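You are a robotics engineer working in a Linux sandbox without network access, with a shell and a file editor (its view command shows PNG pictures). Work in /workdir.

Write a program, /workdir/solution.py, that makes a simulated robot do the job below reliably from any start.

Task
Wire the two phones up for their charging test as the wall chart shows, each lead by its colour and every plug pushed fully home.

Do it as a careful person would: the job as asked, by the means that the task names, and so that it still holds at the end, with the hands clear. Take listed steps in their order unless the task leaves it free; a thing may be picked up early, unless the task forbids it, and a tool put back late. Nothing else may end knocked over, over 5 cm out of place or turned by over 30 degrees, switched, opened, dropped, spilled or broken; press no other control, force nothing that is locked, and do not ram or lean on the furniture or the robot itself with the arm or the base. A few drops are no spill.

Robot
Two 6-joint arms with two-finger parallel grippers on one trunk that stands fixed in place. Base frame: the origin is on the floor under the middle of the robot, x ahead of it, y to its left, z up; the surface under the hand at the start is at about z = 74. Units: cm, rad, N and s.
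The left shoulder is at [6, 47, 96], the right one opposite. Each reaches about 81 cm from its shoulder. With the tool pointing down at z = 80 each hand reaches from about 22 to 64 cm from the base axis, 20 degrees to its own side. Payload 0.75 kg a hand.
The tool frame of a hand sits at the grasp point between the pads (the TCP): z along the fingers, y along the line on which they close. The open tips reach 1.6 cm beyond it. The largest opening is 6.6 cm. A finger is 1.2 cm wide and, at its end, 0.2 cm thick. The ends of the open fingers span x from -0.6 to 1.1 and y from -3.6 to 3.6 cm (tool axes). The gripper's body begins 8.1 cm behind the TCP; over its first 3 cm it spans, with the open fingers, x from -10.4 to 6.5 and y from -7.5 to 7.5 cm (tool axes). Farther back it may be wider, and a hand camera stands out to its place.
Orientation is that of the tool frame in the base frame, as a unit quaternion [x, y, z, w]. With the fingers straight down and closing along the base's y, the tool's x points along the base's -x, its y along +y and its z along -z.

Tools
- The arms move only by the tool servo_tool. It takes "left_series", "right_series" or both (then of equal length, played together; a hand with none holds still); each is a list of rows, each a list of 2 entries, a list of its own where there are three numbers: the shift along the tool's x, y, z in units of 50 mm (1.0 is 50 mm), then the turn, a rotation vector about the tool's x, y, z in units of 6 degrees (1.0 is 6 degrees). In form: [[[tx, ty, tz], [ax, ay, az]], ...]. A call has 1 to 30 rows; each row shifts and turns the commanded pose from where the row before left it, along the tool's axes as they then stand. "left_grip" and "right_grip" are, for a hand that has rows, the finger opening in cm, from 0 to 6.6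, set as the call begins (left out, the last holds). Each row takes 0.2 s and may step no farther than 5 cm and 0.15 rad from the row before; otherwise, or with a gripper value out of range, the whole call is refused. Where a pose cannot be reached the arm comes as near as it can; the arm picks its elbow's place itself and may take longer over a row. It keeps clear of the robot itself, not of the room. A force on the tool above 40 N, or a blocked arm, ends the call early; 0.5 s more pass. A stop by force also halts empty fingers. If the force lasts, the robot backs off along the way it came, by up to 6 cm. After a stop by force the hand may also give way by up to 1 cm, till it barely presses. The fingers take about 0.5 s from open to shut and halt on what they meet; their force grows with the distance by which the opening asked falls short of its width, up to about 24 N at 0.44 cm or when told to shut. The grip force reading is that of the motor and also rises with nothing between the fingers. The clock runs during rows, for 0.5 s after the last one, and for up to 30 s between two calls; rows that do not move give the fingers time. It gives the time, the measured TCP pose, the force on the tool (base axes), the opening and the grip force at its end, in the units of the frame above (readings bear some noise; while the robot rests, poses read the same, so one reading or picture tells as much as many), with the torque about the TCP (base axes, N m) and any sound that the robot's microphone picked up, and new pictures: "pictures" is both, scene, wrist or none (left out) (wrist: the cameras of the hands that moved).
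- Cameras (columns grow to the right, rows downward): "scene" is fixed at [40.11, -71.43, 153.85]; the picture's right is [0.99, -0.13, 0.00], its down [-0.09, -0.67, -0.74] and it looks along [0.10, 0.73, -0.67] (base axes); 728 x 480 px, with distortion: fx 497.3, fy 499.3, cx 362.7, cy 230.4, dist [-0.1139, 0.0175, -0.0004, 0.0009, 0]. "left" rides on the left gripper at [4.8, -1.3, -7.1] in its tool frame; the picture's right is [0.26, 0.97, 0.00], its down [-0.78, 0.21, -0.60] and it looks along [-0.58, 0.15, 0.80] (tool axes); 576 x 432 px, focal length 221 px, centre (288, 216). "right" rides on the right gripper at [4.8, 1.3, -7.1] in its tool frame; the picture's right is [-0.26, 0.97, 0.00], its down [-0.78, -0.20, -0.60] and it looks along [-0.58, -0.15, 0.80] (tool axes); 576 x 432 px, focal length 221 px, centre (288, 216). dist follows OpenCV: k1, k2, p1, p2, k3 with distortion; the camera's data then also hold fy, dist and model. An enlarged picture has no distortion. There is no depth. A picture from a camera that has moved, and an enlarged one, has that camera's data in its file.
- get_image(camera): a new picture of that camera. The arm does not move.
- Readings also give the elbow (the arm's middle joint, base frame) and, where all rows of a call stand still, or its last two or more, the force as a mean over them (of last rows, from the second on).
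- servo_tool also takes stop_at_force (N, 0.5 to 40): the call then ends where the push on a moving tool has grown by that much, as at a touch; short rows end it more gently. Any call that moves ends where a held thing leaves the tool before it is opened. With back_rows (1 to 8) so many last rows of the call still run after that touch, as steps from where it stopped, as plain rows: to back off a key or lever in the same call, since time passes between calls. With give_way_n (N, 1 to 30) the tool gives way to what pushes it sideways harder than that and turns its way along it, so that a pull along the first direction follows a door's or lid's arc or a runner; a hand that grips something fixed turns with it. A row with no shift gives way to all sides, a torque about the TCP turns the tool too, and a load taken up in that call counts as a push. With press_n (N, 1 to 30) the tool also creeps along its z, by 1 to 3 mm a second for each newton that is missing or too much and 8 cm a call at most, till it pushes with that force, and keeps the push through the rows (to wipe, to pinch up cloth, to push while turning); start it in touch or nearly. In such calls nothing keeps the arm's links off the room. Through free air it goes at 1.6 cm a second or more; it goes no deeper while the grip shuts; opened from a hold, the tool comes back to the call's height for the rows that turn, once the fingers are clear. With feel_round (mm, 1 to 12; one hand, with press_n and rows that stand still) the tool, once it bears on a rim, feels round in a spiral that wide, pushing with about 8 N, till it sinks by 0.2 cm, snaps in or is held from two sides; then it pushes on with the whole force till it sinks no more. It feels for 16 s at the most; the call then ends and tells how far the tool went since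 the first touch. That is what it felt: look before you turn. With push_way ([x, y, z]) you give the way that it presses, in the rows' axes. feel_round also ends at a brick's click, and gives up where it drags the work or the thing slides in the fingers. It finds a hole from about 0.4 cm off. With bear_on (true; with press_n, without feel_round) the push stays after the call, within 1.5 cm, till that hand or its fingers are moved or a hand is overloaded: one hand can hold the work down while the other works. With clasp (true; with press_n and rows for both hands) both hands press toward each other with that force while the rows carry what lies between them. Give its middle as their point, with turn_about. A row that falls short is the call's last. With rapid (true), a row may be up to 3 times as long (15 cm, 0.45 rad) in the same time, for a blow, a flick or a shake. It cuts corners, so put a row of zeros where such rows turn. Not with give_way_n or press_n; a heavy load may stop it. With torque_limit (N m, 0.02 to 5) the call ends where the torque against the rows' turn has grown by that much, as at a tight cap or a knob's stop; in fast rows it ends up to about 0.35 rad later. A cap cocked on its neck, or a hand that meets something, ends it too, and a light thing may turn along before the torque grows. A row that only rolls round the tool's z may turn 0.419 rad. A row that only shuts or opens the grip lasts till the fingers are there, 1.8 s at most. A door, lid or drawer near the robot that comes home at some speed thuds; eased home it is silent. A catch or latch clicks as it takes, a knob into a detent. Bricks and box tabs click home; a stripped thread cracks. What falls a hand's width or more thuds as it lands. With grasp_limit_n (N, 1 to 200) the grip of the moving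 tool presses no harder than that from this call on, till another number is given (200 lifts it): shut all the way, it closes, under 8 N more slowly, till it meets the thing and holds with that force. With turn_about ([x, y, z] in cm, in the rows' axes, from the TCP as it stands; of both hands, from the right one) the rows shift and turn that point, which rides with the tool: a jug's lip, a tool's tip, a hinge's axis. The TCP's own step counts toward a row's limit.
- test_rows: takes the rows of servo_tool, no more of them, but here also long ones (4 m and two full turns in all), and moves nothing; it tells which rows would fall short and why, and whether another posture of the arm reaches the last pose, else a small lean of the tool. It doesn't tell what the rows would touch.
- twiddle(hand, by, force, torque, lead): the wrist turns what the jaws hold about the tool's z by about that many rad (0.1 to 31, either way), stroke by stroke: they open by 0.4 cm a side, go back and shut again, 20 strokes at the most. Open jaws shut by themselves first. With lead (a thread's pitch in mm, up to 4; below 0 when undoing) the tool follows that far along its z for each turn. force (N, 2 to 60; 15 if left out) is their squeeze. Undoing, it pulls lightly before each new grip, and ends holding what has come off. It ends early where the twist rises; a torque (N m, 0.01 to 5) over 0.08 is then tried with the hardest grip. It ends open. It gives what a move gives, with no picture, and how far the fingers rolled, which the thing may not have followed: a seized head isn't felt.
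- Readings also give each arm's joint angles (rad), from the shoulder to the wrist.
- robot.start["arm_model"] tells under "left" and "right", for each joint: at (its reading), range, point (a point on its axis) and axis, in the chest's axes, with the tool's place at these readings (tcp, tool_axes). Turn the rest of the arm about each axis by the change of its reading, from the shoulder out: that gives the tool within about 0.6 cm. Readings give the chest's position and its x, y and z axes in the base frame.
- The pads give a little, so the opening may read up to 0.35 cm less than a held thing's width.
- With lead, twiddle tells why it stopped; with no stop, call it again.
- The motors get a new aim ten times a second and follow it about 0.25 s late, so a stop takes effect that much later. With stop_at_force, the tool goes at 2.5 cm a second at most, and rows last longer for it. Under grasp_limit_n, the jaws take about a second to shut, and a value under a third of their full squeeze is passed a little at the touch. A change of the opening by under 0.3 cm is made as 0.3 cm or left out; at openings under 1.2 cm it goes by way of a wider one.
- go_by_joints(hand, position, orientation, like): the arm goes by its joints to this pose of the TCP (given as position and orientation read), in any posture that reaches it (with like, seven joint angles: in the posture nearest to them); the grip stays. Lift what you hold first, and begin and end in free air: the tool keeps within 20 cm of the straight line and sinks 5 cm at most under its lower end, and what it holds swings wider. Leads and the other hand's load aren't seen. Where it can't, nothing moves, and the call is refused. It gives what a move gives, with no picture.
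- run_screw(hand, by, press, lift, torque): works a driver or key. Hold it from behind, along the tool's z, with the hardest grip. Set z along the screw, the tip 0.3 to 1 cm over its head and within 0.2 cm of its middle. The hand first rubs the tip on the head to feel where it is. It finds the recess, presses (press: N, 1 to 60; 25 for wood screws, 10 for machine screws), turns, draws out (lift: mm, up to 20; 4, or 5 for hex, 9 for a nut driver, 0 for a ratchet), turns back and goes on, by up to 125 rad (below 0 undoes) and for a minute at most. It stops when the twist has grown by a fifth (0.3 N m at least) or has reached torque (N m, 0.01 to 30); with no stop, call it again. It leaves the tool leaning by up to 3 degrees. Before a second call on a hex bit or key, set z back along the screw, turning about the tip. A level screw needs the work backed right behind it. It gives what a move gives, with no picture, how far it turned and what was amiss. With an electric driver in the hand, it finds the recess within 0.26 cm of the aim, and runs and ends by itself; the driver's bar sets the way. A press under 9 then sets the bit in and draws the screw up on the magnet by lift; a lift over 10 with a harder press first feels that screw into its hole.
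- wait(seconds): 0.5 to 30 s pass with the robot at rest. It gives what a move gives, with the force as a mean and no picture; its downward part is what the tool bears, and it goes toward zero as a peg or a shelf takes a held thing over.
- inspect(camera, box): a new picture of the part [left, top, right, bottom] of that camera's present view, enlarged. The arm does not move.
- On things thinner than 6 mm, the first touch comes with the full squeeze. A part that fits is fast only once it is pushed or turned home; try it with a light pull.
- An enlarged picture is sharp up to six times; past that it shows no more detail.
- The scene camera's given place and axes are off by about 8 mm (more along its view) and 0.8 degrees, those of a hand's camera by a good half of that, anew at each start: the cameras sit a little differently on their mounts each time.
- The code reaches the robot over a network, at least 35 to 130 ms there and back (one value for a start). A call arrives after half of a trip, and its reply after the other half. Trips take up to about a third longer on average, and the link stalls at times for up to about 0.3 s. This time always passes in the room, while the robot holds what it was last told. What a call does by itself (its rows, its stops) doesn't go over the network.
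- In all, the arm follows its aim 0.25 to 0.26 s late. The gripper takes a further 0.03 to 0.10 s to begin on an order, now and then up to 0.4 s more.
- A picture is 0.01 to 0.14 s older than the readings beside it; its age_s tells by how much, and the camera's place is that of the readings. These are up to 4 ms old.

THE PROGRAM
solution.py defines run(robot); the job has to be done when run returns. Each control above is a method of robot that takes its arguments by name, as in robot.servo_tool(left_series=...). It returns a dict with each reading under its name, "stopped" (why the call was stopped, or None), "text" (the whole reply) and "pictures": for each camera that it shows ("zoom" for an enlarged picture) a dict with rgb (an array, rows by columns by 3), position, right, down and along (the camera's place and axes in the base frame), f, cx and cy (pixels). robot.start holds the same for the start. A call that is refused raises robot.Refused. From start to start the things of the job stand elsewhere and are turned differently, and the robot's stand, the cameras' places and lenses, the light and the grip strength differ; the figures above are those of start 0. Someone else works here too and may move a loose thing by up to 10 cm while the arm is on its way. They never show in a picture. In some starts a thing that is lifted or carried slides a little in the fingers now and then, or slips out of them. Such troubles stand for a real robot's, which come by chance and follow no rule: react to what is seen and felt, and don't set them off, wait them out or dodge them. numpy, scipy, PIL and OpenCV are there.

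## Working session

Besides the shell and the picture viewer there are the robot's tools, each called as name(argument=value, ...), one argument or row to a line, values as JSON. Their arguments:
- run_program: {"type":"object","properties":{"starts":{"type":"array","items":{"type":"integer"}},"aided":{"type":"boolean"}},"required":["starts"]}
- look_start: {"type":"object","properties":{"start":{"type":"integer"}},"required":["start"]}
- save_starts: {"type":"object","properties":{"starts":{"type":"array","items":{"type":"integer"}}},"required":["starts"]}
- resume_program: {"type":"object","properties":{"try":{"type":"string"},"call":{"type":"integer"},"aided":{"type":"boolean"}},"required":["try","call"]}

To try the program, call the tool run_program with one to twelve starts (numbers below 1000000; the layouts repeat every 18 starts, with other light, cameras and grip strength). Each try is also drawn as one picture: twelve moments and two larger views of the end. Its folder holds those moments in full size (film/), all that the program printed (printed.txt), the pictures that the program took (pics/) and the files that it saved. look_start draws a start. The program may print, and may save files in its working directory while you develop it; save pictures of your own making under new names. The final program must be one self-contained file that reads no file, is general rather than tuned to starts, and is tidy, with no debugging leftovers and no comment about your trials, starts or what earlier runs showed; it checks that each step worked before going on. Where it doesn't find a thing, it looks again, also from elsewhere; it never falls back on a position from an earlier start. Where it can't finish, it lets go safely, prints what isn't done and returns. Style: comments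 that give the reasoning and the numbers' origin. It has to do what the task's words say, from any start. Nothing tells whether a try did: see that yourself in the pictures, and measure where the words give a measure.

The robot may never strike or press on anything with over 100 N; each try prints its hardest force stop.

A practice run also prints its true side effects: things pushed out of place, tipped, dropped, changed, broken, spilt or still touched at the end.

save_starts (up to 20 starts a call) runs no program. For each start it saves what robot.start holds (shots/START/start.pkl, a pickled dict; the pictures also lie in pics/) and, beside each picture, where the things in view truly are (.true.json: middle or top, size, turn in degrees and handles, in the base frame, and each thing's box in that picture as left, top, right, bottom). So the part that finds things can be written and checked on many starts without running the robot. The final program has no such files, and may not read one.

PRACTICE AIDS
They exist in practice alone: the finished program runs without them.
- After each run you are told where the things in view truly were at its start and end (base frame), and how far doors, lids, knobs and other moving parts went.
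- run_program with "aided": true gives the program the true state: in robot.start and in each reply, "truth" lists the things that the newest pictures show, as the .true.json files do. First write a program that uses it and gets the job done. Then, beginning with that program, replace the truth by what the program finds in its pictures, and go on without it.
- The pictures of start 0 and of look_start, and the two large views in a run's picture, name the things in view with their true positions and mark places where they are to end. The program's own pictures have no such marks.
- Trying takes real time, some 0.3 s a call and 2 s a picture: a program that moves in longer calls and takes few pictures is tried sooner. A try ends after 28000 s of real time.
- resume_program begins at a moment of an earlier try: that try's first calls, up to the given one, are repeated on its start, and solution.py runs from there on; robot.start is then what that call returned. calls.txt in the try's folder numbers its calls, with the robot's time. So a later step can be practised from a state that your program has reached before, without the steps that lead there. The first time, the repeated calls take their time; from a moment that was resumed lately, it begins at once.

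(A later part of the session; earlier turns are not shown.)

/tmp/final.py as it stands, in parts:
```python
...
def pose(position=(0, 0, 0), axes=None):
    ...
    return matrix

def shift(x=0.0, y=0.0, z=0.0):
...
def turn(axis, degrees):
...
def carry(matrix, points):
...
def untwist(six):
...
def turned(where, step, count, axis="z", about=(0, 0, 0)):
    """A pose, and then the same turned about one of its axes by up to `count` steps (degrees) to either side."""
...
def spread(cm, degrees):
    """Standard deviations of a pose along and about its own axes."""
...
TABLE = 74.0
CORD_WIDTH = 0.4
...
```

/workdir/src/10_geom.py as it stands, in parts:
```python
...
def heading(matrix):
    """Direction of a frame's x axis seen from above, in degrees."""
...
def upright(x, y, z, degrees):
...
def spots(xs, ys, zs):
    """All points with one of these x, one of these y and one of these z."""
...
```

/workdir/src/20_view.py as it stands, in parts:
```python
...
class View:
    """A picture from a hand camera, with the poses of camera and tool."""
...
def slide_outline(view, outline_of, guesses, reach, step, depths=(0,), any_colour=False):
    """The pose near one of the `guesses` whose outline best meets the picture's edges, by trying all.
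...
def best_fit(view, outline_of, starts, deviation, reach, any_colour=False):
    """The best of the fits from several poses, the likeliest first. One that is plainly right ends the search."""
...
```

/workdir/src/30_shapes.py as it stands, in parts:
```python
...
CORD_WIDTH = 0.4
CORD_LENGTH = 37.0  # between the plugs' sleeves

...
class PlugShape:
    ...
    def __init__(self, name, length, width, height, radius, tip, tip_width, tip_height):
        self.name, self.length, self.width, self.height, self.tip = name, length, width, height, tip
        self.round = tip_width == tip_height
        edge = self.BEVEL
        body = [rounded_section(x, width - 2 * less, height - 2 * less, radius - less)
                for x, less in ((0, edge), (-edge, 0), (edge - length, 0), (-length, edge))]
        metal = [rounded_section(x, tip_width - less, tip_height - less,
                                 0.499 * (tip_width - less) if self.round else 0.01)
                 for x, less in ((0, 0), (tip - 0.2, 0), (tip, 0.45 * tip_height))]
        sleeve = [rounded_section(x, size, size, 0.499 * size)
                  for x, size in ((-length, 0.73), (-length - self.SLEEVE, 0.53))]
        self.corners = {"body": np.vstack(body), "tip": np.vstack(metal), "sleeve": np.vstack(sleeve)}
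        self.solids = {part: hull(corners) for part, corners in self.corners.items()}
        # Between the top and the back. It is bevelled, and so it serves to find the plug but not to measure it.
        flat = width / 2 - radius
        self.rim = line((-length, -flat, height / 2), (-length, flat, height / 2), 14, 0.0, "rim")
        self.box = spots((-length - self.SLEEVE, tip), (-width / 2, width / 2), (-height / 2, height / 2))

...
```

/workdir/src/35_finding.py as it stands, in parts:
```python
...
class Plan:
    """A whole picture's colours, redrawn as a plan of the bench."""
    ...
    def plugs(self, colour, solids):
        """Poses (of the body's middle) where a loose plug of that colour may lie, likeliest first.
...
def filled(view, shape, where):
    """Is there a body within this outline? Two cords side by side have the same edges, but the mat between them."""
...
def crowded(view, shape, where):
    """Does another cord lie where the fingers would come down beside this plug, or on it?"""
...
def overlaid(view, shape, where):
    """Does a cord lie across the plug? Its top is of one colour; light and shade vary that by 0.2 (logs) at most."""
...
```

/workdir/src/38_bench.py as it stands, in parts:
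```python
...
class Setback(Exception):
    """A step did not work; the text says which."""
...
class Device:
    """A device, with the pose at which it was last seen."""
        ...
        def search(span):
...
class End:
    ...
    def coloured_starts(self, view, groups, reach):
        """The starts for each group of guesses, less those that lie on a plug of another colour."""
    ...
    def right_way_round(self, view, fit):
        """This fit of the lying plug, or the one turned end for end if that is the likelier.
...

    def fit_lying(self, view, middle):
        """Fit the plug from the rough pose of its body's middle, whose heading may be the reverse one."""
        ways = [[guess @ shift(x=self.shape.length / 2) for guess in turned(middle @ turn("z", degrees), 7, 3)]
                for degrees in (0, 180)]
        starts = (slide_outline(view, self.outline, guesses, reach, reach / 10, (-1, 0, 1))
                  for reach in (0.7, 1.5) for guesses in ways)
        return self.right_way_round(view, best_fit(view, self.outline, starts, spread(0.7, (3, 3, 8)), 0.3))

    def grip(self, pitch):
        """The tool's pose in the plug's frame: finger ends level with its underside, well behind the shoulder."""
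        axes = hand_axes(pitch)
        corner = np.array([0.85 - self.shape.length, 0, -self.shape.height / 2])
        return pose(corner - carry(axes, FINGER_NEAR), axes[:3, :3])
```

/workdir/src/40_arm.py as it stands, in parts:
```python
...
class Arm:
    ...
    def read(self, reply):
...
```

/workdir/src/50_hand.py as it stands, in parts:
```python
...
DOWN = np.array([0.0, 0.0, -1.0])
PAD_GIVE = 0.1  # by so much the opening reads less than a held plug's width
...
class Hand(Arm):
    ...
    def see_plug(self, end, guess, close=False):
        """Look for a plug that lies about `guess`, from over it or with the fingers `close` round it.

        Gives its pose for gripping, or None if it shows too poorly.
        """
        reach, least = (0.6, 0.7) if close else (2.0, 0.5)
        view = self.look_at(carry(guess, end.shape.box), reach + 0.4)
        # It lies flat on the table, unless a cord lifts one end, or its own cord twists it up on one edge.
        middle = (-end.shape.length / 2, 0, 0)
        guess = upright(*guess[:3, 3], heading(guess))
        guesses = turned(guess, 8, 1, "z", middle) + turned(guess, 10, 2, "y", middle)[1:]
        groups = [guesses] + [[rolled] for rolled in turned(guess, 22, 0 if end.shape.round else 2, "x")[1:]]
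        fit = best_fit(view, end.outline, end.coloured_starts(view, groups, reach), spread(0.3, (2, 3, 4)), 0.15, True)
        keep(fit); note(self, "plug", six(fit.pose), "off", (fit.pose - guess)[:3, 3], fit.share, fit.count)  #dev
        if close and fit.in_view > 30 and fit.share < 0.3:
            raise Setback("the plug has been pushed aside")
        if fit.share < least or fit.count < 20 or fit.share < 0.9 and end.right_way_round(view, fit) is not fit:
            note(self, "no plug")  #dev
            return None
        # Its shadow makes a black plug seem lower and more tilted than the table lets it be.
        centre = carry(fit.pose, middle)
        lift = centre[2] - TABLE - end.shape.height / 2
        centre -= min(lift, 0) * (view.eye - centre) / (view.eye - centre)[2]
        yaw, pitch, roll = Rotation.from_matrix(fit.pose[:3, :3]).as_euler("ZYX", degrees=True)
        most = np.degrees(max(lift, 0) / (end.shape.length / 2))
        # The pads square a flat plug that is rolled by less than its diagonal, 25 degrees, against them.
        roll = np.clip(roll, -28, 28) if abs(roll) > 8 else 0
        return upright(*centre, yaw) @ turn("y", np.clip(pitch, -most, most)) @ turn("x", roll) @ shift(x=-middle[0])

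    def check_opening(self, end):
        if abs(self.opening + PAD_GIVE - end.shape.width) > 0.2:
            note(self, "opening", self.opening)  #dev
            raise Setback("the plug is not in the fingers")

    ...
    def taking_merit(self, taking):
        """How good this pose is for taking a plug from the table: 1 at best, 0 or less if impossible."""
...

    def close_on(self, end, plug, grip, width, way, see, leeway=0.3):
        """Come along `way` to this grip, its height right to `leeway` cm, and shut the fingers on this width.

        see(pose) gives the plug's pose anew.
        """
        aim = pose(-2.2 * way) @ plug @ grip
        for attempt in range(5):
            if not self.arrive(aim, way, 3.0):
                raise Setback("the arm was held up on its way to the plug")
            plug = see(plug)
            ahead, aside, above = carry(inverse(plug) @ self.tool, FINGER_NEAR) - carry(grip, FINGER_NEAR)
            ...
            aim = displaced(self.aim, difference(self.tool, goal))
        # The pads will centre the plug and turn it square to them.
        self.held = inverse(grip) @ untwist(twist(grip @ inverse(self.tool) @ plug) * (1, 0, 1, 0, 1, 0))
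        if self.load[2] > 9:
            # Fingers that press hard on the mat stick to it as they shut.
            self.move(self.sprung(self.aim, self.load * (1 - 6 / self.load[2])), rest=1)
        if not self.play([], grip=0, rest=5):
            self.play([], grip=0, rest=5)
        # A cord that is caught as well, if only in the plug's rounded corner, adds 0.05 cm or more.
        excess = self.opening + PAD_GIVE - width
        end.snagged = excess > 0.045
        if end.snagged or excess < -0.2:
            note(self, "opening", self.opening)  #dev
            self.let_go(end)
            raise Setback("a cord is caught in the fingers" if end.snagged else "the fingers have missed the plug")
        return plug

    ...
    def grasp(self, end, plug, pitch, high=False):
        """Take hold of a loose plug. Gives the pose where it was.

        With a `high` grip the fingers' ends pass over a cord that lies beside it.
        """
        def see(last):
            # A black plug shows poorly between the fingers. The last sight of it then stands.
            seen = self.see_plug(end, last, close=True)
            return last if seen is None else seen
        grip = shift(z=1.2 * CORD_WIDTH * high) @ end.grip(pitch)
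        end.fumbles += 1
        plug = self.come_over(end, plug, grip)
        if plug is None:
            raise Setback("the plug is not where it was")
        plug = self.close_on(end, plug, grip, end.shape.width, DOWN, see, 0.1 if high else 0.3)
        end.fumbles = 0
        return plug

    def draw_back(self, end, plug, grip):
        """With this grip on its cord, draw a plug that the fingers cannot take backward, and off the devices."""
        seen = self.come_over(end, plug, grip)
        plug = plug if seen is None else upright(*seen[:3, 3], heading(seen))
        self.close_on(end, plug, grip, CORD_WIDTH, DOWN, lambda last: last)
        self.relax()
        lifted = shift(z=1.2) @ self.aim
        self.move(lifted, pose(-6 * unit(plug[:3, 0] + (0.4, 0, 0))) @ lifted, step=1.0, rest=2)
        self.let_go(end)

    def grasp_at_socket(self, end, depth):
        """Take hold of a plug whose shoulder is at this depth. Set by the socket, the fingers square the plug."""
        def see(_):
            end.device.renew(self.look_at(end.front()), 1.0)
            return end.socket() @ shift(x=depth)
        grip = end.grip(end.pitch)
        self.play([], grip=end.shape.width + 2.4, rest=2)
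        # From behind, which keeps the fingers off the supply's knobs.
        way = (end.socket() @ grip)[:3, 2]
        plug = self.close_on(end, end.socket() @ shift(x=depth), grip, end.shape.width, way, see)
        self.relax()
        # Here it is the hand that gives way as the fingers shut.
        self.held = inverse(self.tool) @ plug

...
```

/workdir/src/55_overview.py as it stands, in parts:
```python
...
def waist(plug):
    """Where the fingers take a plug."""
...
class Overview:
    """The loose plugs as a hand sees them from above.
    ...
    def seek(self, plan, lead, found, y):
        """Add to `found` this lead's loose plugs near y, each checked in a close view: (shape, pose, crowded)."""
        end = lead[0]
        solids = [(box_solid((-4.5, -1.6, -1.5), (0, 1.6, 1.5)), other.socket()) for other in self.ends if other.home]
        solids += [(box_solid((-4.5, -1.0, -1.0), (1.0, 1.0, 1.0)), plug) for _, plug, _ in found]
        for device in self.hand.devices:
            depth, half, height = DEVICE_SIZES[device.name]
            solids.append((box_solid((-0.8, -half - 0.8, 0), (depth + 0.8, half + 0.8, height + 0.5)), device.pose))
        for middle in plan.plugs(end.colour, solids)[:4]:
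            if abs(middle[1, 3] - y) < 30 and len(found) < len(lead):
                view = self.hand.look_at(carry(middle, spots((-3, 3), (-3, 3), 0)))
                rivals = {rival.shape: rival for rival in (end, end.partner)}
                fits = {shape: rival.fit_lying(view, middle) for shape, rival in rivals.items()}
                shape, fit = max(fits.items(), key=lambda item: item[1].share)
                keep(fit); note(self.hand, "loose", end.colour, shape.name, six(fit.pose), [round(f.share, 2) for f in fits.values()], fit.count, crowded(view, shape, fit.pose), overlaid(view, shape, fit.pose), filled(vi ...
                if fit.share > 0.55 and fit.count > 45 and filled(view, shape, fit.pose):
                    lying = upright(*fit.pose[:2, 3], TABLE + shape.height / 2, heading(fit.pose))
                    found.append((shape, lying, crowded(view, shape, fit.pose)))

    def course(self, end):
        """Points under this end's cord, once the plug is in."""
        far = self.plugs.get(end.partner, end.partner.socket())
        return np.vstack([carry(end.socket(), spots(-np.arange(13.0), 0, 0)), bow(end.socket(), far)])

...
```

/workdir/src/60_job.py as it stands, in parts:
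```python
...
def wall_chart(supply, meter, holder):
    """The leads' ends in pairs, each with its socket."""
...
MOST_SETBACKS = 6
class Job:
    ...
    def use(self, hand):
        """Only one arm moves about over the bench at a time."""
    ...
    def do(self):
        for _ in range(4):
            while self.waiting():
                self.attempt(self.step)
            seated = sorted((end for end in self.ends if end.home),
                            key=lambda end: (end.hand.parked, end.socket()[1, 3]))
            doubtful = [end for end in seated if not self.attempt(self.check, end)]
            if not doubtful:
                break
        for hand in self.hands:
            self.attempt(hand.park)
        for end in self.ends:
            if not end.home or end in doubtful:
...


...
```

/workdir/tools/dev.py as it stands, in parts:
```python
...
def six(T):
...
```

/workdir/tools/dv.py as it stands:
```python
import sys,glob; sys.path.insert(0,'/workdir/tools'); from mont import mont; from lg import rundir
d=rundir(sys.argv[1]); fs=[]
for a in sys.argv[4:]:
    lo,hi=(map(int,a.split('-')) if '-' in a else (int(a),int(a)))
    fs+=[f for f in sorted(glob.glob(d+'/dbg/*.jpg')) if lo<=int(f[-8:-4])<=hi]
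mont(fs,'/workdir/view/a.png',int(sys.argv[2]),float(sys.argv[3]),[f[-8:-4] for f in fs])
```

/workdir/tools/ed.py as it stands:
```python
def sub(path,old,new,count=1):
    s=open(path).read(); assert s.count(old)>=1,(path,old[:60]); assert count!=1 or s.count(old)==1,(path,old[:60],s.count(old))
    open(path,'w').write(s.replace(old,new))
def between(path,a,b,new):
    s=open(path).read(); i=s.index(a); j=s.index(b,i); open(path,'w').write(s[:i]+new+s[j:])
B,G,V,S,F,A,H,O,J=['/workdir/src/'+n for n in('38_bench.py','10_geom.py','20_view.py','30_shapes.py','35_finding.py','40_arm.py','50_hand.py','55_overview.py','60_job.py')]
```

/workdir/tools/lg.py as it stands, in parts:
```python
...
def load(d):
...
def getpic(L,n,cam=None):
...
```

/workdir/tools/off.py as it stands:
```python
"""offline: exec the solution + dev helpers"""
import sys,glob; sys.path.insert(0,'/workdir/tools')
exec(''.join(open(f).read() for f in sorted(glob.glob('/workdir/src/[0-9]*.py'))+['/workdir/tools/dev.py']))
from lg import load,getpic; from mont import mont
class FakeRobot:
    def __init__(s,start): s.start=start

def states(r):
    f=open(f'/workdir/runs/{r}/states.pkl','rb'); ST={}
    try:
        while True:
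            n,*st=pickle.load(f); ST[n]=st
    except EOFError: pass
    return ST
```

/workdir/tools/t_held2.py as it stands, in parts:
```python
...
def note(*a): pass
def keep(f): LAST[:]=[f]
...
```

```bash
cd /workdir && cp -r src old/src_041 && cat > /tmp/t1.py <<'EOF'
exec(open('/workdir/tools/off.py').read())
import re,time
def fit_roll(self, view, middle, roll):
    ways = [[guess @ shift(x=self.shape.length / 2) @ turn('x',roll) for guess in turned(middle @ turn("z", degrees), 7, 3)] for degrees in (0, 180)]
    starts = (slide_outline(view, self.outline, guesses, reach, reach / 10, (-1, 0, 1)) for reach in (0.7, 1.5) for guesses in ways)
    return self.right_way_round(view, best_fit(view, self.outline, starts, spread(0.7, (8, 8, 8)), 0.3))
for r in sys.argv[1:]:
    L=load('runs/'+r); ST=states(r); plans={}
    devs=[Device(n) for n in ('supply','meter','holder')]; ends=wall_chart(*devs)
    for l in open(f'runs/{r}/notes.txt'):
        m=re.search(r'^(\d+) (.) loose (\w+) (\w+).*?\[(.*?)\] \[(.*?)\] \[(.*?)\] (\d+)',l)
        if not m: continue
        n=int(m.group(1)); k=int(m.group(2)=='R'); colour=m.group(3)
        old=max(float(x) for x in re.findall(r'\d\.\d+',m.group(7)))
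        if old>0.8: continue
        P=untwist(np.r_[[float(x) for x in m.group(5).split()],np.radians([float(x) for x in m.group(6).split()])])
        def V(n):
            h=ST[n-1][0][k]; return View(getpic(L,n),h['tool'],h['mount'],h['opening'])
        n0=max(i for i in range(n) if L[i][1]=='get_image')
        if n0 not in plans: plans={n0:Plan(V(n0))}
        cands=plans[n0].plugs(colour,[])
        if not cands: continue
        middle=min(cands,key=lambda c:np.linalg.norm(c[:2,3]-carry(P,(-1.3,0,0))[:2]))
        view=V(n); t=time.time()
        end=[e for e in ends if e.colour==colour][0]; res=[]
        for rival in {end.shape:end,end.partner.shape:end.partner}.values():
            for roll in (0,22,-22,44,-44):
                f=fit_roll(rival,view,middle,roll); y,p,ro=Rotation.from_matrix(f.pose[:3,:3]).as_euler('ZYX',degrees=True)
                res.append((round(f.share,2),rival.shape.name[:4],roll,f.count,round(f.pose[2,3],1),round(y),round(p),round(ro),filled(view,rival.shape,f.pose)))
        res.sort(reverse=True)
        print(r[4:],n,colour,old,P[:2,3].round(),res[:2],round(time.time()-t,1),flush=True)
EOF
(python3 /tmp/t1.py 041_start39 041_start31 > /tmp/o1.txt 2>&1 &) ; timeout 560 python3 /tmp/t1.py 041_start520 > /tmp/o2.txt 2>&1; cat /tmp/o1.txt /tmp/o2.txt | sed 's/np.float64//g; s/np.True_/T/g; s/np.False_/F/g' | cut -c1-190
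```

```text
start39 185 white 0.36 [48.  4.] [(0.53, 'wide', -44, 34, (73.6), -173, -3, -38, T), (0.53, 'smal', 0, 33, (75.6), 6, 1, 0, T)] 6.6
start39 188 white 0.71 [48.  3.] [(0.72, 'wide', -22, 71, (73.2), 3, -2, -31, T), (0.7, 'wide', 44, 70, (74.9), 2, -3, -36, T)] 6.3
start39 198 white 0.32 [33.  0.] [(0.39, 'smal', -44, 39, (74.5), -158, -1, -60, F), (0.33, 'smal', 22, 33, (75.0), -160, -4, -22, F)] 5.8
start39 216 white 0.44 [35.  2.] [(0.44, 'smal', 0, 30, (74.3), 22, 0, 0, F), (0.35, 'smal', -44, 32, (74.4), -158, 0, 43, F)] 5.7
start39 262 white 0.43 [35.  2.] [(0.44, 'smal', 44, 44, (74.1), 15, 2, 65, F), (0.44, 'smal', -44, 32, (74.3), 22, 0, -44, F)] 5.6
start39 266 black 0.71 [42. 25.] [(0.64, 'bana', 22, 66, (74.1), -10, 9, 24, T), (0.58, 'bana', -22, 60, (74.8), -16, 3, -24, T)] 3.0
start39 271 white 0.35 [46.  5.] [(0.48, 'wide', 44, 47, (75.3), 4, -2, -40, T), (0.46, 'smal', -44, 44, (76.6), 6, 3, 47, F)] 6.5
start39 274 white 0.64 [49.  4.] [(0.79, 'smal', 0, 76, (77.1), 9, 10, -2, T), (0.7, 'wide', -44, 70, (75.0), 2, -4, -36, T)] 6.4
start39 299 white 0.32 [33.  0.] [(0.39, 'smal', -44, 39, (74.5), -158, -1, -60, F), (0.32, 'wide', 22, 29, (74.8), -158, 0, -22, F)] 5.7
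start39 303 black 0.42 [42. 25.] [(0.69, 'bana', 22, 68, (74.0), -25, 2, 21, T), (0.68, 'bana', -22, 67, (73.8), -26, 1, -20, T)] 3.0
start39 308 white 0.33 [48.  4.] [(0.69, 'wide', 22, 38, (74.2), 8, 4, 18, T), (0.54, 'wide', 44, 37, (75.2), -177, 4, 39, T)] 5.9
start39 311 white 0.69 [49.  4.] [(0.7, 'wide', 44, 70, (74.9), 3, -3, -36, T), (0.7, 'wide', -44, 70, (75.0), 2, -4, -36, T)] 6.3
start39 339 white 0.44 [35.  2.] [(0.42, 'smal', 0, 32, (74.4), 21, 3, 0, F), (0.35, 'smal', -44, 33, (74.5), -158, 0, 43, F)] 5.7
start39 384 white 0.31 [32. -0.] [(0.42, 'smal', 44, 31, (74.4), 21, 2, 45, T), (0.33, 'wide', 44, 34, (74.9), -160, -4, -45, F)] 5.5
start39 392 white 0.32 [48.  4.] [(0.68, 'wide', 22, 39, (74.2), 8, 4, 18, T), (0.52, 'wide', -44, 35, (74.0), 4, 1, -34, T)] 6.0
start39 395 white 0.71 [48.  4.] [(0.72, 'smal', -22, 71, (77.2), 8, 9, -6, T), (0.69, 'smal', 22, 66, (77.2), 11, 12, 5, T)] 6.0
start39 490 white 0.35 [35. -4.] [(0.52, 'wide', -44, 30, (74.6), 34, 0, 39, T), (0.4, 'smal', 44, 34, (74.5), -144, 2, 43, F)] 6.1
start39 625 black 0.79 [40.  8.] [(0.73, 'bana', 22, 72, (73.8), -55, -2, -12, T), (0.7, 'bana', -22, 67, (74.2), -55, 0, -5, T)] 3.2
start520 136 white 0.35 [ 32. -16.] [(0.48, 'smal', -44, 42, (74.6), 175, 2, -51, F), (0.41, 'smal', 22, 38, (73.9), 162, -4, -49, F)] 6.3
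start520 167 white 0.31 [ 34. -16.] [(0.44, 'smal', -44, 40, (74.9), 160, -4, -47, F), (0.39, 'wide', -44, 36, (74.7), 163, 0, -49, F)] 6.2
start520 211 white 0.36 [ 32. -16.] [(0.49, 'smal', -44, 44, (74.6), 172, -1, -51, F), (0.36, 'smal', 0, 30, (74.1), -8, 1, 0, F)] 5.7
start520 265 white 0.32 [ 35. -15.] [(0.41, 'wide', -44, 35, (74.7), 174, 2, -51, F), (0.41, 'smal', -44, 37, (74.8), 159, -3, -46, F)] 5.5
start520 329 white 0.24 [40. -0.] [(0.32, 'smal', 44, 31, (74.3), 9, -5, 51, F), (0.3, 'smal', -44, 31, (74.4), -166, -1, -49, F)] 5.1
start520 330 white 0.33 [33. -4.] [(0.36, 'wide', 0, 27, (75.8), 19, 0, 2, F), (0.33, 'wide', 22, 29, (74.8), 18, 0, 21, F)] 5.6
start520 355 white 0.27 [37. -2.] [(0.4, 'smal', -44, 40, (74.8), 15, 1, 68, F), (0.36, 'wide', -44, 36, (74.6), -162, 4, -67, F)] 5.2
start520 356 white 0.35 [36. -3.] [(0.39, 'smal', 44, 37, (74.2), 26, -1, 60, T), (0.36, 'wide', -44, 25, (74.2), 16, 6, -47, F)] 5.7
start520 357 white 0.32 [41. -2.] [(0.35, 'wide', 44, 36, (74.5), -174, 9, -44, F), (0.34, 'smal', 0, 32, (74.6), -178, -2, -2, F)] 5.5
start520 393 white 0.29 [33. -2.] [(0.39, 'smal', 44, 38, (74.2), 26, -1, 64, T), (0.32, 'smal', 22, 33, (74.3), -161, -1, -24, T)] 5.7
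start520 394 white 0.33 [39. -1.] [(0.33, 'smal', 44, 34, (75.4), -3, 5, 54, F), (0.31, 'wide', -44, 30, (74.7), 16, -2, 58, F)] 5.4
start520 395 white 0.33 [44. -1.] [(0.38, 'smal', 44, 35, (74.7), 178, -1, -66, F), (0.34, 'wide', -44, 33, (74.4), -175, 4, -71, F)] 5.4
start520 400 red 0.79 [49.  1.] [(0.79, 'bana', 0, 81, (74.5), -21, 1, 0, T), (0.79, 'bana', -22, 81, (74.3), -21, 2, -2, T)] 2.6
start520 418 white 0.29 [33. -2.] [(0.43, 'smal', -44, 43, (73.2), -155, 0, -69, F), (0.32, 'smal', 44, 30, (74.1), 27, -1, 54, T)] 5.6
start520 419 white 0.33 [39. -0.] [(0.34, 'wide', -44, 32, (74.4), 177, -5, -54, T), (0.33, 'wide', 44, 34, (74.5), 179, 1, 44, F)] 5.2
start520 420 white 0.26 [40.  0.] [(0.37, 'wide', -22, 33, (73.3), 176, -6, -27, T), (0.36, 'wide', 0, 31, (74.5), 177, -3, -2, F)] 5.4
start520 494 white 0.31 [40. -3.] [(0.45, 'smal', 44, 45, (74.5), 26, 0, 70, F), (0.38, 'smal', 22, 36, (74.2), 27, -2, -16, F)] 5.2
start520 495 white 0.26 [43. -2.] [(0.34, 'smal', -44, 32, (74.5), -169, -1, -53, F), (0.3, 'smal', 44, 28, (74.6), -176, 3, -48, F)] 5.1
start520 496 white 0.31 [36. -5.] [(0.34, 'smal', 44, 32, (74.5), 27, 2, 44, F), (0.32, 'smal', -22, 31, (74.6), 28, 1, -22, F)] 5.5
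start520 530 white 0.29 [40. -2.] [(0.48, 'smal', 44, 48, (74.0), 24, 8, 68, F), (0.36, 'smal', -44, 35, (74.8), 28, -4, 61, F)] 4.6
start520 531 white 0.26 [46. -0.] [(0.34, 'smal', -44, 33, (74.4), -169, -1, -56, F), (0.3, 'wide', 22, 28, (74.4), -169, -2, -22, F)] 4.5
start520 532 white 0.34 [36. -5.] [(0.33, 'smal', -22, 32, (73.4), 26, 2, -27, F), (0.31, 'wide', -22, 29, (73.5), 26, 2, -24, F)] 5.1
start520 536 black 0.31 [41. 16.] [(0.31, 'bana', 44, 27, (74.3), 59, 8, 47, F), (0.3, 'bana', -22, 28, (74.5), 55, -1, 27, F)] 2.8
start520 560 white 0.33 [40. -3.] [(0.49, 'smal', 44, 49, (73.8), 27, 2, 68, F), (0.37, 'smal', -44, 38, (74.7), -152, 2, -59, F)] 4.6
start520 561 white 0.27 [43. -2.] [(0.36, 'smal', -44, 35, (74.3), -169, -2, -60, F), (0.29, 'smal', 44, 29, (74.6), 1, 1, 49, F)] 4.5
start520 562 white 0.32 [36. -5.] [(0.35, 'smal', 44, 33, (75.2), 26, 3, 43, F), (0.34, 'smal', 22, 32, (74.4), 26, 2, 23, F)] 5.1
start520 684 red 0.4 [37.  1.] [(1.0, 'bana', 22, 92, (74.9), 68, -2, 35, T), (1.0, 'bana', -44, 94, (75.0), 68, -2, -49, T)] 0.9
start520 702 red 0.39 [37.  1.] [(1.0, 'bana', 44, 94, (75.0), 68, -2, 41, T), (1.0, 'bana', 22, 92, (74.9), 68, -1, 35, T)] 0.9
start520 707 red 0.78 [37.  2.] [(1.0, 'bana', 44, 95, (74.9), 67, -2, 42, T), (1.0, 'bana', -44, 95, (74.9), 67, -2, -48, T)] 0.9
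start520 726 black 0.78 [47. 24.] [(0.9, 'bana', 0, 87, (74.3), 34, 3, -11, T), (0.88, 'bana', -22, 85, (74.2), 34, 3, -13, T)] 2.9
start520 727 red 0.47 [37.  1.] [(1.0, 'bana', 22, 92, (74.8), 68, -2, 23, T), (1.0, 'bana', 0, 91, (75.1), 68, -3, 21, T)] 1.6
start520 754 black 0.72 [47. 24.] [(0.77, 'bana', 22, 73, (74.1), 27, 9, 3, T), (0.77, 'bana', 0, 75, (74.1), 26, 6, -3, T)] 2.9
start520 804 black 0.77 [47. 24.] [(0.81, 'bana', 22, 79, (73.1), 30, -1, 13, T), (0.81, 'bana', 0, 80, (73.5), 30, 0, 8, T)] 2.8
start520 822 black 0.77 [44. 26.] [(0.96, 'bana', -44, 93, (74.1), 41, -1, -32, T), (0.95, 'bana', 44, 92, (74.1), 40, -2, 54, T)] 1.3
```

```bash
cd /workdir && sed -n 1,63p src/10_geom.py && sed -n 110,125p src/30_shapes.py && awk '$1>=188 && $1<=204' runs/041_start31/notes.txt | grep -v loose | cut -c1-200; python3 tools/dv.py 41.31 4 0.5 192-200
```

```text
import copy
import itertools

import cv2
import numpy as np
from scipy.ndimage import gaussian_filter1d
from scipy.optimize import least_squares
from scipy.spatial import ConvexHull
from scipy.spatial.transform import Rotation

# ---------------------------------------------------------------------------
# Poses: 4 x 4 matrices, lengths in cm.
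# ---------------------------------------------------------------------------


def pose(position=(0, 0, 0), axes=None):
    matrix = np.eye(4)
    matrix[:3, 3] = position
    if axes is not None:
        matrix[:3, :3] = axes
    return matrix


def shift(x=0.0, y=0.0, z=0.0):
    return pose((x, y, z))


def turn(axis, degrees):
    return pose(axes=Rotation.from_euler(axis, degrees, degrees=True).as_matrix())


def inverse(matrix):
    axes = matrix[:3, :3].T
    return pose(-axes @ matrix[:3, 3], axes)


def carry(matrix, points):
    return np.asarray(points, float) @ matrix[:3, :3].T + matrix[:3, 3]


def carry_all(matrices, points):
    """A list of points as each of many poses carries it."""
    return points @ np.swapaxes(matrices[..., :3, :3], -1, -2) + matrices[..., None, :3, 3]


def twist(matrix):
    """A small pose as six numbers: its shift and its rotation vector."""
    return np.r_[matrix[:3, 3], Rotation.from_matrix(matrix[:3, :3]).as_rotvec()]


def untwist(six):
    return pose(six[:3], Rotation.from_rotvec(six[3:]).as_matrix())


def heading(matrix):
    """Direction of a frame's x axis seen from above, in degrees."""
    return float(np.degrees(np.arctan2(matrix[1, 0], matrix[0, 0])))


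def upright(x, y, z, degrees):
    return shift(x, y, z) @ turn("z", degrees)


        return box_solid((-back - 1.0, -half, -half), (-back, half, half))


BANANA = PlugShape("banana", 2.8, 1.1, 1.1, 0.23, 1.6, 0.4, 0.4)
WIDE = PlugShape("wide USB", 2.7, 1.7, 0.96, 0.21, 0.9, 1.2, 0.45)
SMALL = PlugShape("small USB", 2.4, 1.3, 0.81, 0.18, 0.65, 0.84, 0.27)

PLUG_WEIGHTS = {"black": LESS_GREEN, "red": REDDER, "blue": BLUER, "white": MORE_BLUE}

# A device's frame lies on the table under the middle of its front, with x
# pointing into the device and z up. Sockets are given as (y, z) on the front.
SOCKETS = {
    "supply": {"MINUS": (3.0, 4.0), "PLUS": (-3.0, 4.0)},
    "meter": {"MINUS": (7.6, 4.0), "PLUS": (3.04, 4.0), "OUT A": (-2.85, 4.0), "OUT B": (-7.6, 4.0)},
    "holder": {"white phone": (5.5, 4.0), "blue phone": (-5.5, 4.0)},
}
191 L OPTIONS [('red', 'meter', 0), ('black', 'supply', 7), ('black', 'meter', 0)]
191 L PLAN black banana plug into meter MINUS 0.89 left 52 0 0.89
191 L INJECT plug
193 L plug [41.93 28.63 75.76] [-0.4  4.7  3.2] off [1.01 2.31 1.21] 0.64 54
195 L plug [42.36 28.75 75.55] [-0.4  8.2  3.4] off [ 0.43  0.12 -0.22] 0.66 55
195 L no plug
195 L take [ 0.1 -0.4  2.8] [ 0.09 -0.4   2.81] [-1.1 -0.3 -0.2] [0.49 0.34 1.98]
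197 L plug [42.33 28.97 75.2 ] [-0.4  2.6  5.5] off [ 0.41  0.34 -0.57] 0.52 43
197 L no plug
197 L take [-0.3   0.36 -0.31] [-0.3   0.36 -0.32] [0.3 0.2 0.2] [-1.73  2.02  2.4 ]
199 L plug [42.05 28.88 75.34] [ 0.7 23.2  5.8] off [ 0.12  0.25 -0.43] 0.5 38
199 L no plug
199 L take [-0.15 -0.02  0.15] [-0.15 -0.04  0.14] [ 0.1  0.2 -0.5] [-2.15  1.99  2.49]
200 L opening 0.0
202 L SETBACK black banana plug into meter MINUS the fingers have missed the plug
```

View /workdir/view/a.png

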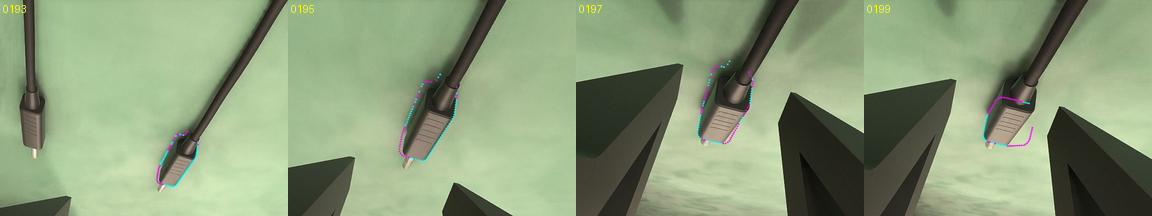

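```bash
cd /workdir && cat > /tmp/e.py <<'EOF'
exec(open('/workdir/tools/ed.py').read())
sub(G,'''    return shift(x, y, z) @ turn("z", degrees)
''','''    return shift(x, y, z) @ turn("z", degrees)


def levelled(matrix):
    return upright(*matrix[:3, 3], heading(matrix))
''')
# gauges
sub(S,'''CORD_LENGTH = 37.0''','''CORD_GAUGE = (0.2, 0.62)  # how wide a single cord reads in the fingers, which it may cross aslant
CORD_LENGTH = 37.0''')
sub(S,'''        self.round = tip_width == tip_height
''','''        self.round = tip_width == tip_height
        # How wide it reads in the fingers. A cord that is caught as well, if only in a rounded corner, adds 0.05 cm.
        self.gauge = (width - 0.2, width + 0.045)
''')
between(B,'    def fit_lying(self','    def grip(self','''    def fit_lying(self, view, middle, roll):
        """Fit the plug at about this roll, from the rough pose of its body's middle, whose heading may be reversed."""
        ways = [[guess @ shift(x=self.shape.length / 2) @ turn("x", roll)
                 for guess in turned(middle @ turn("z", degrees), 7, 3)] for degrees in (0, 180)]
        starts = (slide_outline(view, self.outline, guesses, reach, reach / 10, (-1, 0, 1))
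                  for reach in (0.7, 1.5) for guesses in ways)
        trust = spread(0.7, (10 if roll else 3, 3, 8))
        return self.right_way_round(view, best_fit(view, self.outline, starts, trust, 0.3))

    def roll_for(self, where):
        """By how many degrees the hand should roll to take the plug that lies at this pose.

        The pads square it if they are within 20 degrees of its sides. Past 28 degrees a finger would meet the table.
        """
        roll = Rotation.from_matrix(where[:3, :3]).as_euler("ZYX", degrees=True)[2]
        if self.shape.round:
            roll = (roll + 45) % 90 - 45
        return np.clip(roll, -28, 28) if abs(roll) > 8 else 0

''')
between(O,'''                rivals = {rival.shape''','''    def course(self''','''                rival, fit = self.identify(view, end, middle)
                shape = rival.shape
                keep(fit); note(self.hand, "loose", end.colour, shape.name, six(fit.pose), [round(fit.share, 2)], fit.count, crowded(view, shape, fit.pose), overlaid(view, shape, fit.pose), filled(view, shape, fit.pose))  #dev
                if fit.share > 0.55 and fit.count > 45 and filled(view, shape, fit.pose):
                    lying = upright(*fit.pose[:2, 3], TABLE + shape.height / 2, heading(fit.pose))
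                    found.append((shape, lying @ turn("x", rival.roll_for(fit.pose)), crowded(view, shape, fit.pose)))

    @staticmethod
    def identify(view, end, middle):
        """Which end of this lead fits the plug in the view best: (end, fit). One that lies flat is the likeliest."""
        best, found = -np.inf, None
        for roll in (0, 30, -30):
            for rival in {rival.shape: rival for rival in (end, end.partner)}.values() if best < 0.85 else ():
                fit = rival.fit_lying(view, middle, roll)
                # A wide plug on the table has the outline of a small one that floats 3 cm over it.
                floating = max(0.0, abs(fit.pose[2, 3] - TABLE - rival.shape.height / 2) - 1.0)
                merit = fit.share - 0.1 * floating - 0.05 * bool(roll)
                if merit > best:
                    best, found = merit, (rival, fit)
        return found

''')
sub(H,'''        guess = upright(*guess[:3, 3], heading(guess))
        guesses = turned(guess, 8, 1, "z", middle) + turned(guess, 10, 2, "y", middle)[1:]
        groups = [guesses] + [[rolled] for rolled in turned(guess, 22, 0 if end.shape.round else 2, "x")[1:]]
        fit = best_fit(view, end.outline, end.coloured_starts(view, groups, reach), spread(0.3, (2, 3, 4)), 0.15, True)
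''','''        guess = levelled(guess)
        guesses = turned(guess, 8, 1, "z", middle) + turned(guess, 10, 2, "y", middle)[1:]
        rolled = [[rolled] for rolled in turned(guess, 22, 2, "x")[1:]]

        def search(groups):
            starts = end.coloured_starts(view, groups, reach)
            return best_fit(view, end.outline, starts, spread(0.3, (2, 3, 4)), 0.15, True)
        fit = search([guesses] if end.shape.round else [guesses] + rolled)
        if end.shape.round and fit.share < 0.75:
            # Beside a shadow, a square plug that lies flat has much the outline of a rolled one.
            fit = max((fit, 0.15), (search(rolled), 0), key=lambda pair: pair[0].share + pair[1])[0]
''')
between(H,'''        yaw, pitch, roll = Rotation''','''    def check_opening''','''        yaw, pitch, _ = Rotation.from_matrix(fit.pose[:3, :3]).as_euler("ZYX", degrees=True)
        most = np.degrees(max(lift, 0) / (end.shape.length / 2))
        tilt = turn("y", np.clip(pitch, -most, most)) @ turn("x", end.roll_for(fit.pose))
        return upright(*centre, yaw) @ tilt @ shift(x=-middle[0])

''')
sub(H,'''    def close_on(self, end, plug, grip, width, way, see, leeway=0.3):
        """Come along `way` to this grip, its height right to `leeway` cm, and shut the fingers on this width.
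''','''    def close_on(self, end, plug, grip, gauge, way, see, leeway=0.3):
        """Come along `way` to this grip, its height right to `leeway` cm, and shut the fingers on a width in `gauge`.
''')
sub(H,'''        # A cord that is caught as well, if only in the plug's rounded corner, adds 0.05 cm or more.
        excess = self.opening + PAD_GIVE - width
        end.snagged = excess > 0.045
        if end.snagged or excess < -0.2:
''','''        end.snagged = self.opening + PAD_GIVE > gauge[1]
        if end.snagged or self.opening + PAD_GIVE < gauge[0]:
''')
sub(H,'grip, end.shape.width, DOWN, see,','grip, end.shape.gauge, DOWN, see,')
sub(H,'grip, end.shape.width, way, see)','grip, end.shape.gauge, way, see)')
sub(H,'''        plug = plug if seen is None else upright(*seen[:3, 3], heading(seen))
        self.close_on(end, plug, grip, CORD_WIDTH, DOWN''','''        plug = plug if seen is None else levelled(seen)
        self.close_on(end, plug, grip, CORD_GAUGE, DOWN''')
sub(J,'''        end.fumbles = 0
        for grip in (shift(x=-behind) @ end.grip(pitch) for behind in (3, 5, 7) for pitch in (56, 72)):
            for hand in (overview.hand, overview.hand.twin):
                if hand.taking_merit(plug @ grip) > 0.05:
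                    note(hand, "DRAW", end, six(plug), six(grip))  #dev
                    return self.use(hand).draw_back(end, plug, grip)
        raise Setback("the plug cannot be reached")
''','''        self.draw_aside(end, overview)

    def draw_aside(self, end, overview):
        """Move a plug by its cord, where the mat is bare on both sides of that."""
        end.fumbles, plug = 0, levelled(overview.plugs[end])

        def room(behind):
            fingers = carry(waist(plug) + pose(axes=plug[:3, :3]), spots(-behind, (-1.3, 1.3), 0))
            return min(0.5, overview.plan.room(fingers).min())
        for behind, pitch in itertools.product(sorted((3, 5, 7), key=room, reverse=True), (56, 72)):
            grip = shift(x=-behind) @ end.grip(pitch)
            for hand in (overview.hand, overview.hand.twin):
                if hand.taking_merit(plug @ grip) > 0.05:
                    note(hand, "DRAW", end, six(plug), six(grip), [room(b) for b in (3, 5, 7)])  #dev
                    return self.use(hand).draw_back(end, plug, grip)
        raise Setback("the plug cannot be reached")
''')
sub(J,'''            fingers = carry(waist(plug) + pose(axes=plug[:3, :3]), spots(-behind, (-1.3, 1.3), 0))
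''','''            fingers = carry(plug, spots(-behind - np.array([1.8, 2.6]), (-1.3, 1.3), 0))
''')
sub(J,'''            if not doubtful:
                break
''','''            if not doubtful and all(end.home for end in self.ends):
                break
            # An end that was given up gets half as many tries again, now that the others are out of its way.
            for end in self.ends:
                end.setbacks = min(end.setbacks, MOST_SETBACKS // 2)
''')
EOF
python3 /tmp/e.py && grep -n -A6 'def spots' src/10_geom.py && cat > /tmp/t2.py <<'EOF'
exec(open('/workdir/tools/off.py').read())
import re,time
for r in sys.argv[2:]:
    L=load('runs/'+r); ST=states(r); plans={}
    devs=[Device(n) for n in ('supply','meter','holder')]; ends=wall_chart(*devs)
    for l in open(f'runs/{r}/notes.txt'):
        m=re.search(r'^(\d+) (.) loose (\w+) (\w+).*?\[(.*?)\] \[(.*?)\] \[(.*?)\] (\d+)',l)
        if not m: continue
        n=int(m.group(1)); k=int(m.group(2)=='R'); colour=m.group(3)
        old=max(float(x) for x in re.findall(r'\d\.\d+',m.group(7)))
        if old>float(sys.argv[1]): continue
        P=untwist(np.r_[[float(x) for x in m.group(5).split()],np.radians([float(x) for x in m.group(6).split()])])
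        def V(n):
            h=ST[n-1][0][k]; return View(getpic(L,n),h['tool'],h['mount'],h['opening'])
        n0=max(i for i in range(n) if L[i][1]=='get_image')
        if n0 not in plans: plans={n0:Plan(V(n0))}
        cands=plans[n0].plugs(colour,[])
        if not cands: continue
        middle=min(cands,key=lambda c:np.linalg.norm(c[:2,3]-carry(P,(-1.3,0,0))[:2]))
        view=V(n); t=time.time()
        end=[e for e in ends if e.colour==colour][0]
        rival,f=Overview.identify(view,end,middle)
        ok=f.share>.55 and f.count>45 and filled(view,rival.shape,f.pose)
        was=old>.55 and int(m.group(8))>45 and l.rstrip().endswith('True')
        if ok or was: print(r[4:],n,colour,m.group(4),old,was,'->',ok,rival.shape.name,round(f.share,2),f.count,'z',round(f.pose[2,3],1),'dh',round((heading(f.pose)-heading(P)+180)%360-180),'roll',round(float(rival.roll_for(f.pose))),round(time.time()-t,1),flush=True)
EOF
(python3 /tmp/t2.py 0.85 041_start39 041_start31 041_start518 041_start520 > /tmp/o1.txt 2>&1 &) ; timeout 560 python3 /tmp/t2.py 0.85 $(cd runs; ls -d 039_*) > /tmp/o2.txt 2>&1; cat /tmp/o1.txt; echo; cat /tmp/o2.txt
```

```text
88:def spots(xs, ys, zs):
89-    """All points with one of these x, one of these y and one of these z."""
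90-    return np.stack(np.meshgrid(xs, ys, zs), -1).reshape(-1, 3).astype(float)
91-
92-
93-def spread(cm, degrees):
94-    """Standard deviations of a pose along and about its own axes."""
start39 188 white small 0.71 True -> True wide USB 0.7 70 z 74.8 dh -3 roll -28 3.9
start39 211 black banana 0.84 True -> True banana 0.9 90 z 74.2 dh -1 roll 0 0.5
start39 266 black banana 0.71 True -> True banana 0.71 70 z 74.2 dh -4 roll -20 1.7
start39 274 white small 0.64 True -> True wide USB 0.7 70 z 75.0 dh -4 roll -28 3.8
start39 303 black banana 0.42 False -> True banana 0.7 69 z 74.1 dh -5 roll 23 1.8
start39 311 white small 0.69 True -> True wide USB 0.7 70 z 75.0 dh -4 roll -28 3.8
start39 395 white small 0.71 True -> True wide USB 0.68 68 z 74.8 dh -3 roll -28 3.9
start39 454 white wide 0.85 True -> True wide USB 0.85 82 z 74.9 dh 0 roll 0 1.4
start39 625 black banana 0.79 True -> True banana 0.82 79 z 73.8 dh 0 roll -8 2.0
start39 720 red banana 0.84 True -> True banana 1.0 98 z 74.6 dh -1 roll -28 0.8
start39 733 red banana 0.84 True -> True banana 1.0 98 z 74.6 dh 0 roll -28 0.8
start39 746 red banana 0.83 True -> True banana 1.0 98 z 74.6 dh -1 roll -28 0.9
start31 47 blue wide 0.84 True -> True wide USB 0.84 87 z 74.6 dh 0 roll 0 3.4
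start518 158 white wide 0.85 True -> True wide USB 0.85 82 z 74.8 dh 0 roll 0 1.3
start518 503 black banana 0.47 False -> True banana 0.97 97 z 73.9 dh 0 roll 0 0.5
start518 508 black banana 0.83 False -> True banana 0.91 53 z 74.4 dh 0 roll 0 0.4
start520 208 black banana 0.84 True -> True banana 0.84 86 z 74.2 dh 0 roll 0 1.4
start520 262 black banana 0.84 True -> True banana 0.84 82 z 74.3 dh 0 roll 0 1.5
start520 326 black banana 0.83 True -> True banana 0.89 87 z 73.6 dh 0 roll 0 1.5
start520 400 red banana 0.79 True -> True banana 0.79 81 z 74.5 dh 0 roll 0 1.1
start520 415 black banana 0.85 True -> True banana 0.95 92 z 74.5 dh 0 roll 0 0.4
start520 417 red banana 0.85 True -> True banana 0.85 83 z 74.7 dh 0 roll 0 1.5
start520 425 red banana 0.85 True -> True banana 0.85 88 z 74.4 dh 0 roll 0 0.4
start520 528 black banana 0.82 True -> True banana 0.94 91 z 73.7 dh 0 roll -23 1.2
start520 558 black banana 0.81 True -> True banana 0.94 91 z 73.8 dh 0 roll -22 1.2
start520 684 red banana 0.4 False -> True banana 1.0 92 z 74.9 dh -2 roll 28 0.7
start520 689 red banana 0.82 True -> True banana 1.0 96 z 74.8 dh 1 roll 28 0.6
start520 702 red banana 0.39 False -> True banana 1.0 92 z 74.9 dh -2 roll 28 0.7
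start520 707 red banana 0.78 True -> True banana 1.0 96 z 74.8 dh 0 roll 28 0.7
start520 726 black banana 0.78 True -> True banana 0.9 86 z 74.1 dh 0 roll -14 1.6
start520 727 red banana 0.47 False -> True banana 1.0 92 z 74.7 dh 1 roll 24 0.6
start520 754 black banana 0.72 True -> True banana 0.78 76 z 74.0 dh -1 roll 0 1.6
start520 804 black banana 0.77 True -> True banana 0.75 74 z 73.1 dh 0 roll 0 1.6
start520 822 black banana 0.77 True -> True banana 0.92 89 z 74.1 dh 0 roll -28 0.7
start520 1027 blue wide 0.84 True -> True wide USB 1.0 104 z 74.8 dh -1 roll 28 1.3
start520 1040 blue wide 0.85 True -> True wide USB 1.0 104 z 74.9 dh -1 roll 28 1.4

start505 238 black banana 0.81 False -> True banana 0.82 78 z 74.4 dh 0 roll 0 2.0
start507 46 black banana 0.75 False -> True banana 0.99 79 z 74.1 dh -179 roll 0 0.2
start507 284 black banana 0.79 False -> True banana 0.85 85 z 74.3 dh -1 roll 0 0.5
start508 59 black banana 0.84 False -> True banana 0.94 96 z 73.9 dh 0 roll 0 0.9
start509 284 black banana 0.81 False -> True banana 0.91 93 z 73.4 dh 1 roll 14 1.4
start513 107 black banana 0.83 False -> True banana 0.95 98 z 74.5 dh -1 roll 0 0.3
start513 156 black banana 0.79 False -> True banana 0.8 83 z 74.3 dh 0 roll 8 1.2
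start513 206 black banana 0.79 False -> True banana 0.79 77 z 73.7 dh 0 roll 0 1.6
start513 257 black banana 0.78 False -> True banana 0.78 76 z 73.7 dh 0 roll 0 1.6
start513 279 black banana 0.78 False -> True banana 0.78 76 z 73.7 dh 0 roll 0 1.6
start513 328 black banana 0.76 False -> True banana 0.76 74 z 73.9 dh 0 roll 0 1.5
start513 367 black banana 0.81 False -> True banana 0.74 73 z 73.7 dh 0 roll 0 1.5
start513 408 black banana 0.85 False -> True banana 0.85 88 z 73.4 dh 0 roll 0 1.1
start514 257 black banana 0.8 False -> True banana 0.8 82 z 74.4 dh 0 roll 0 1.3
start516 116 black banana 0.85 False -> True banana 0.93 95 z 73.4 dh 0 roll 12 0.5
start518 122 white wide 0.78 False -> True wide USB 0.86 82 z 74.9 dh 180 roll 0 1.0
start518 289 white wide 0.73 False -> True wide USB 0.78 76 z 75.2 dh 0 roll -28 2.9
start518 346 white wide 0.73 False -> True wide USB 0.76 74 z 75.3 dh 0 roll 0 2.8
start518 354 white wide 0.84 False -> True wide USB 0.88 77 z 75.0 dh -1 roll 0 0.8
start520 47 black banana 0.3 False -> True banana 0.77 76 z 77.0 dh -179 roll 0 1.4
start520 75 black banana 0.33 False -> True banana 0.94 93 z 74.1 dh -178 roll 0 0.4
start520 113 black banana 0.79 False -> True banana 0.86 89 z 74.5 dh -2 roll -28 1.4
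```

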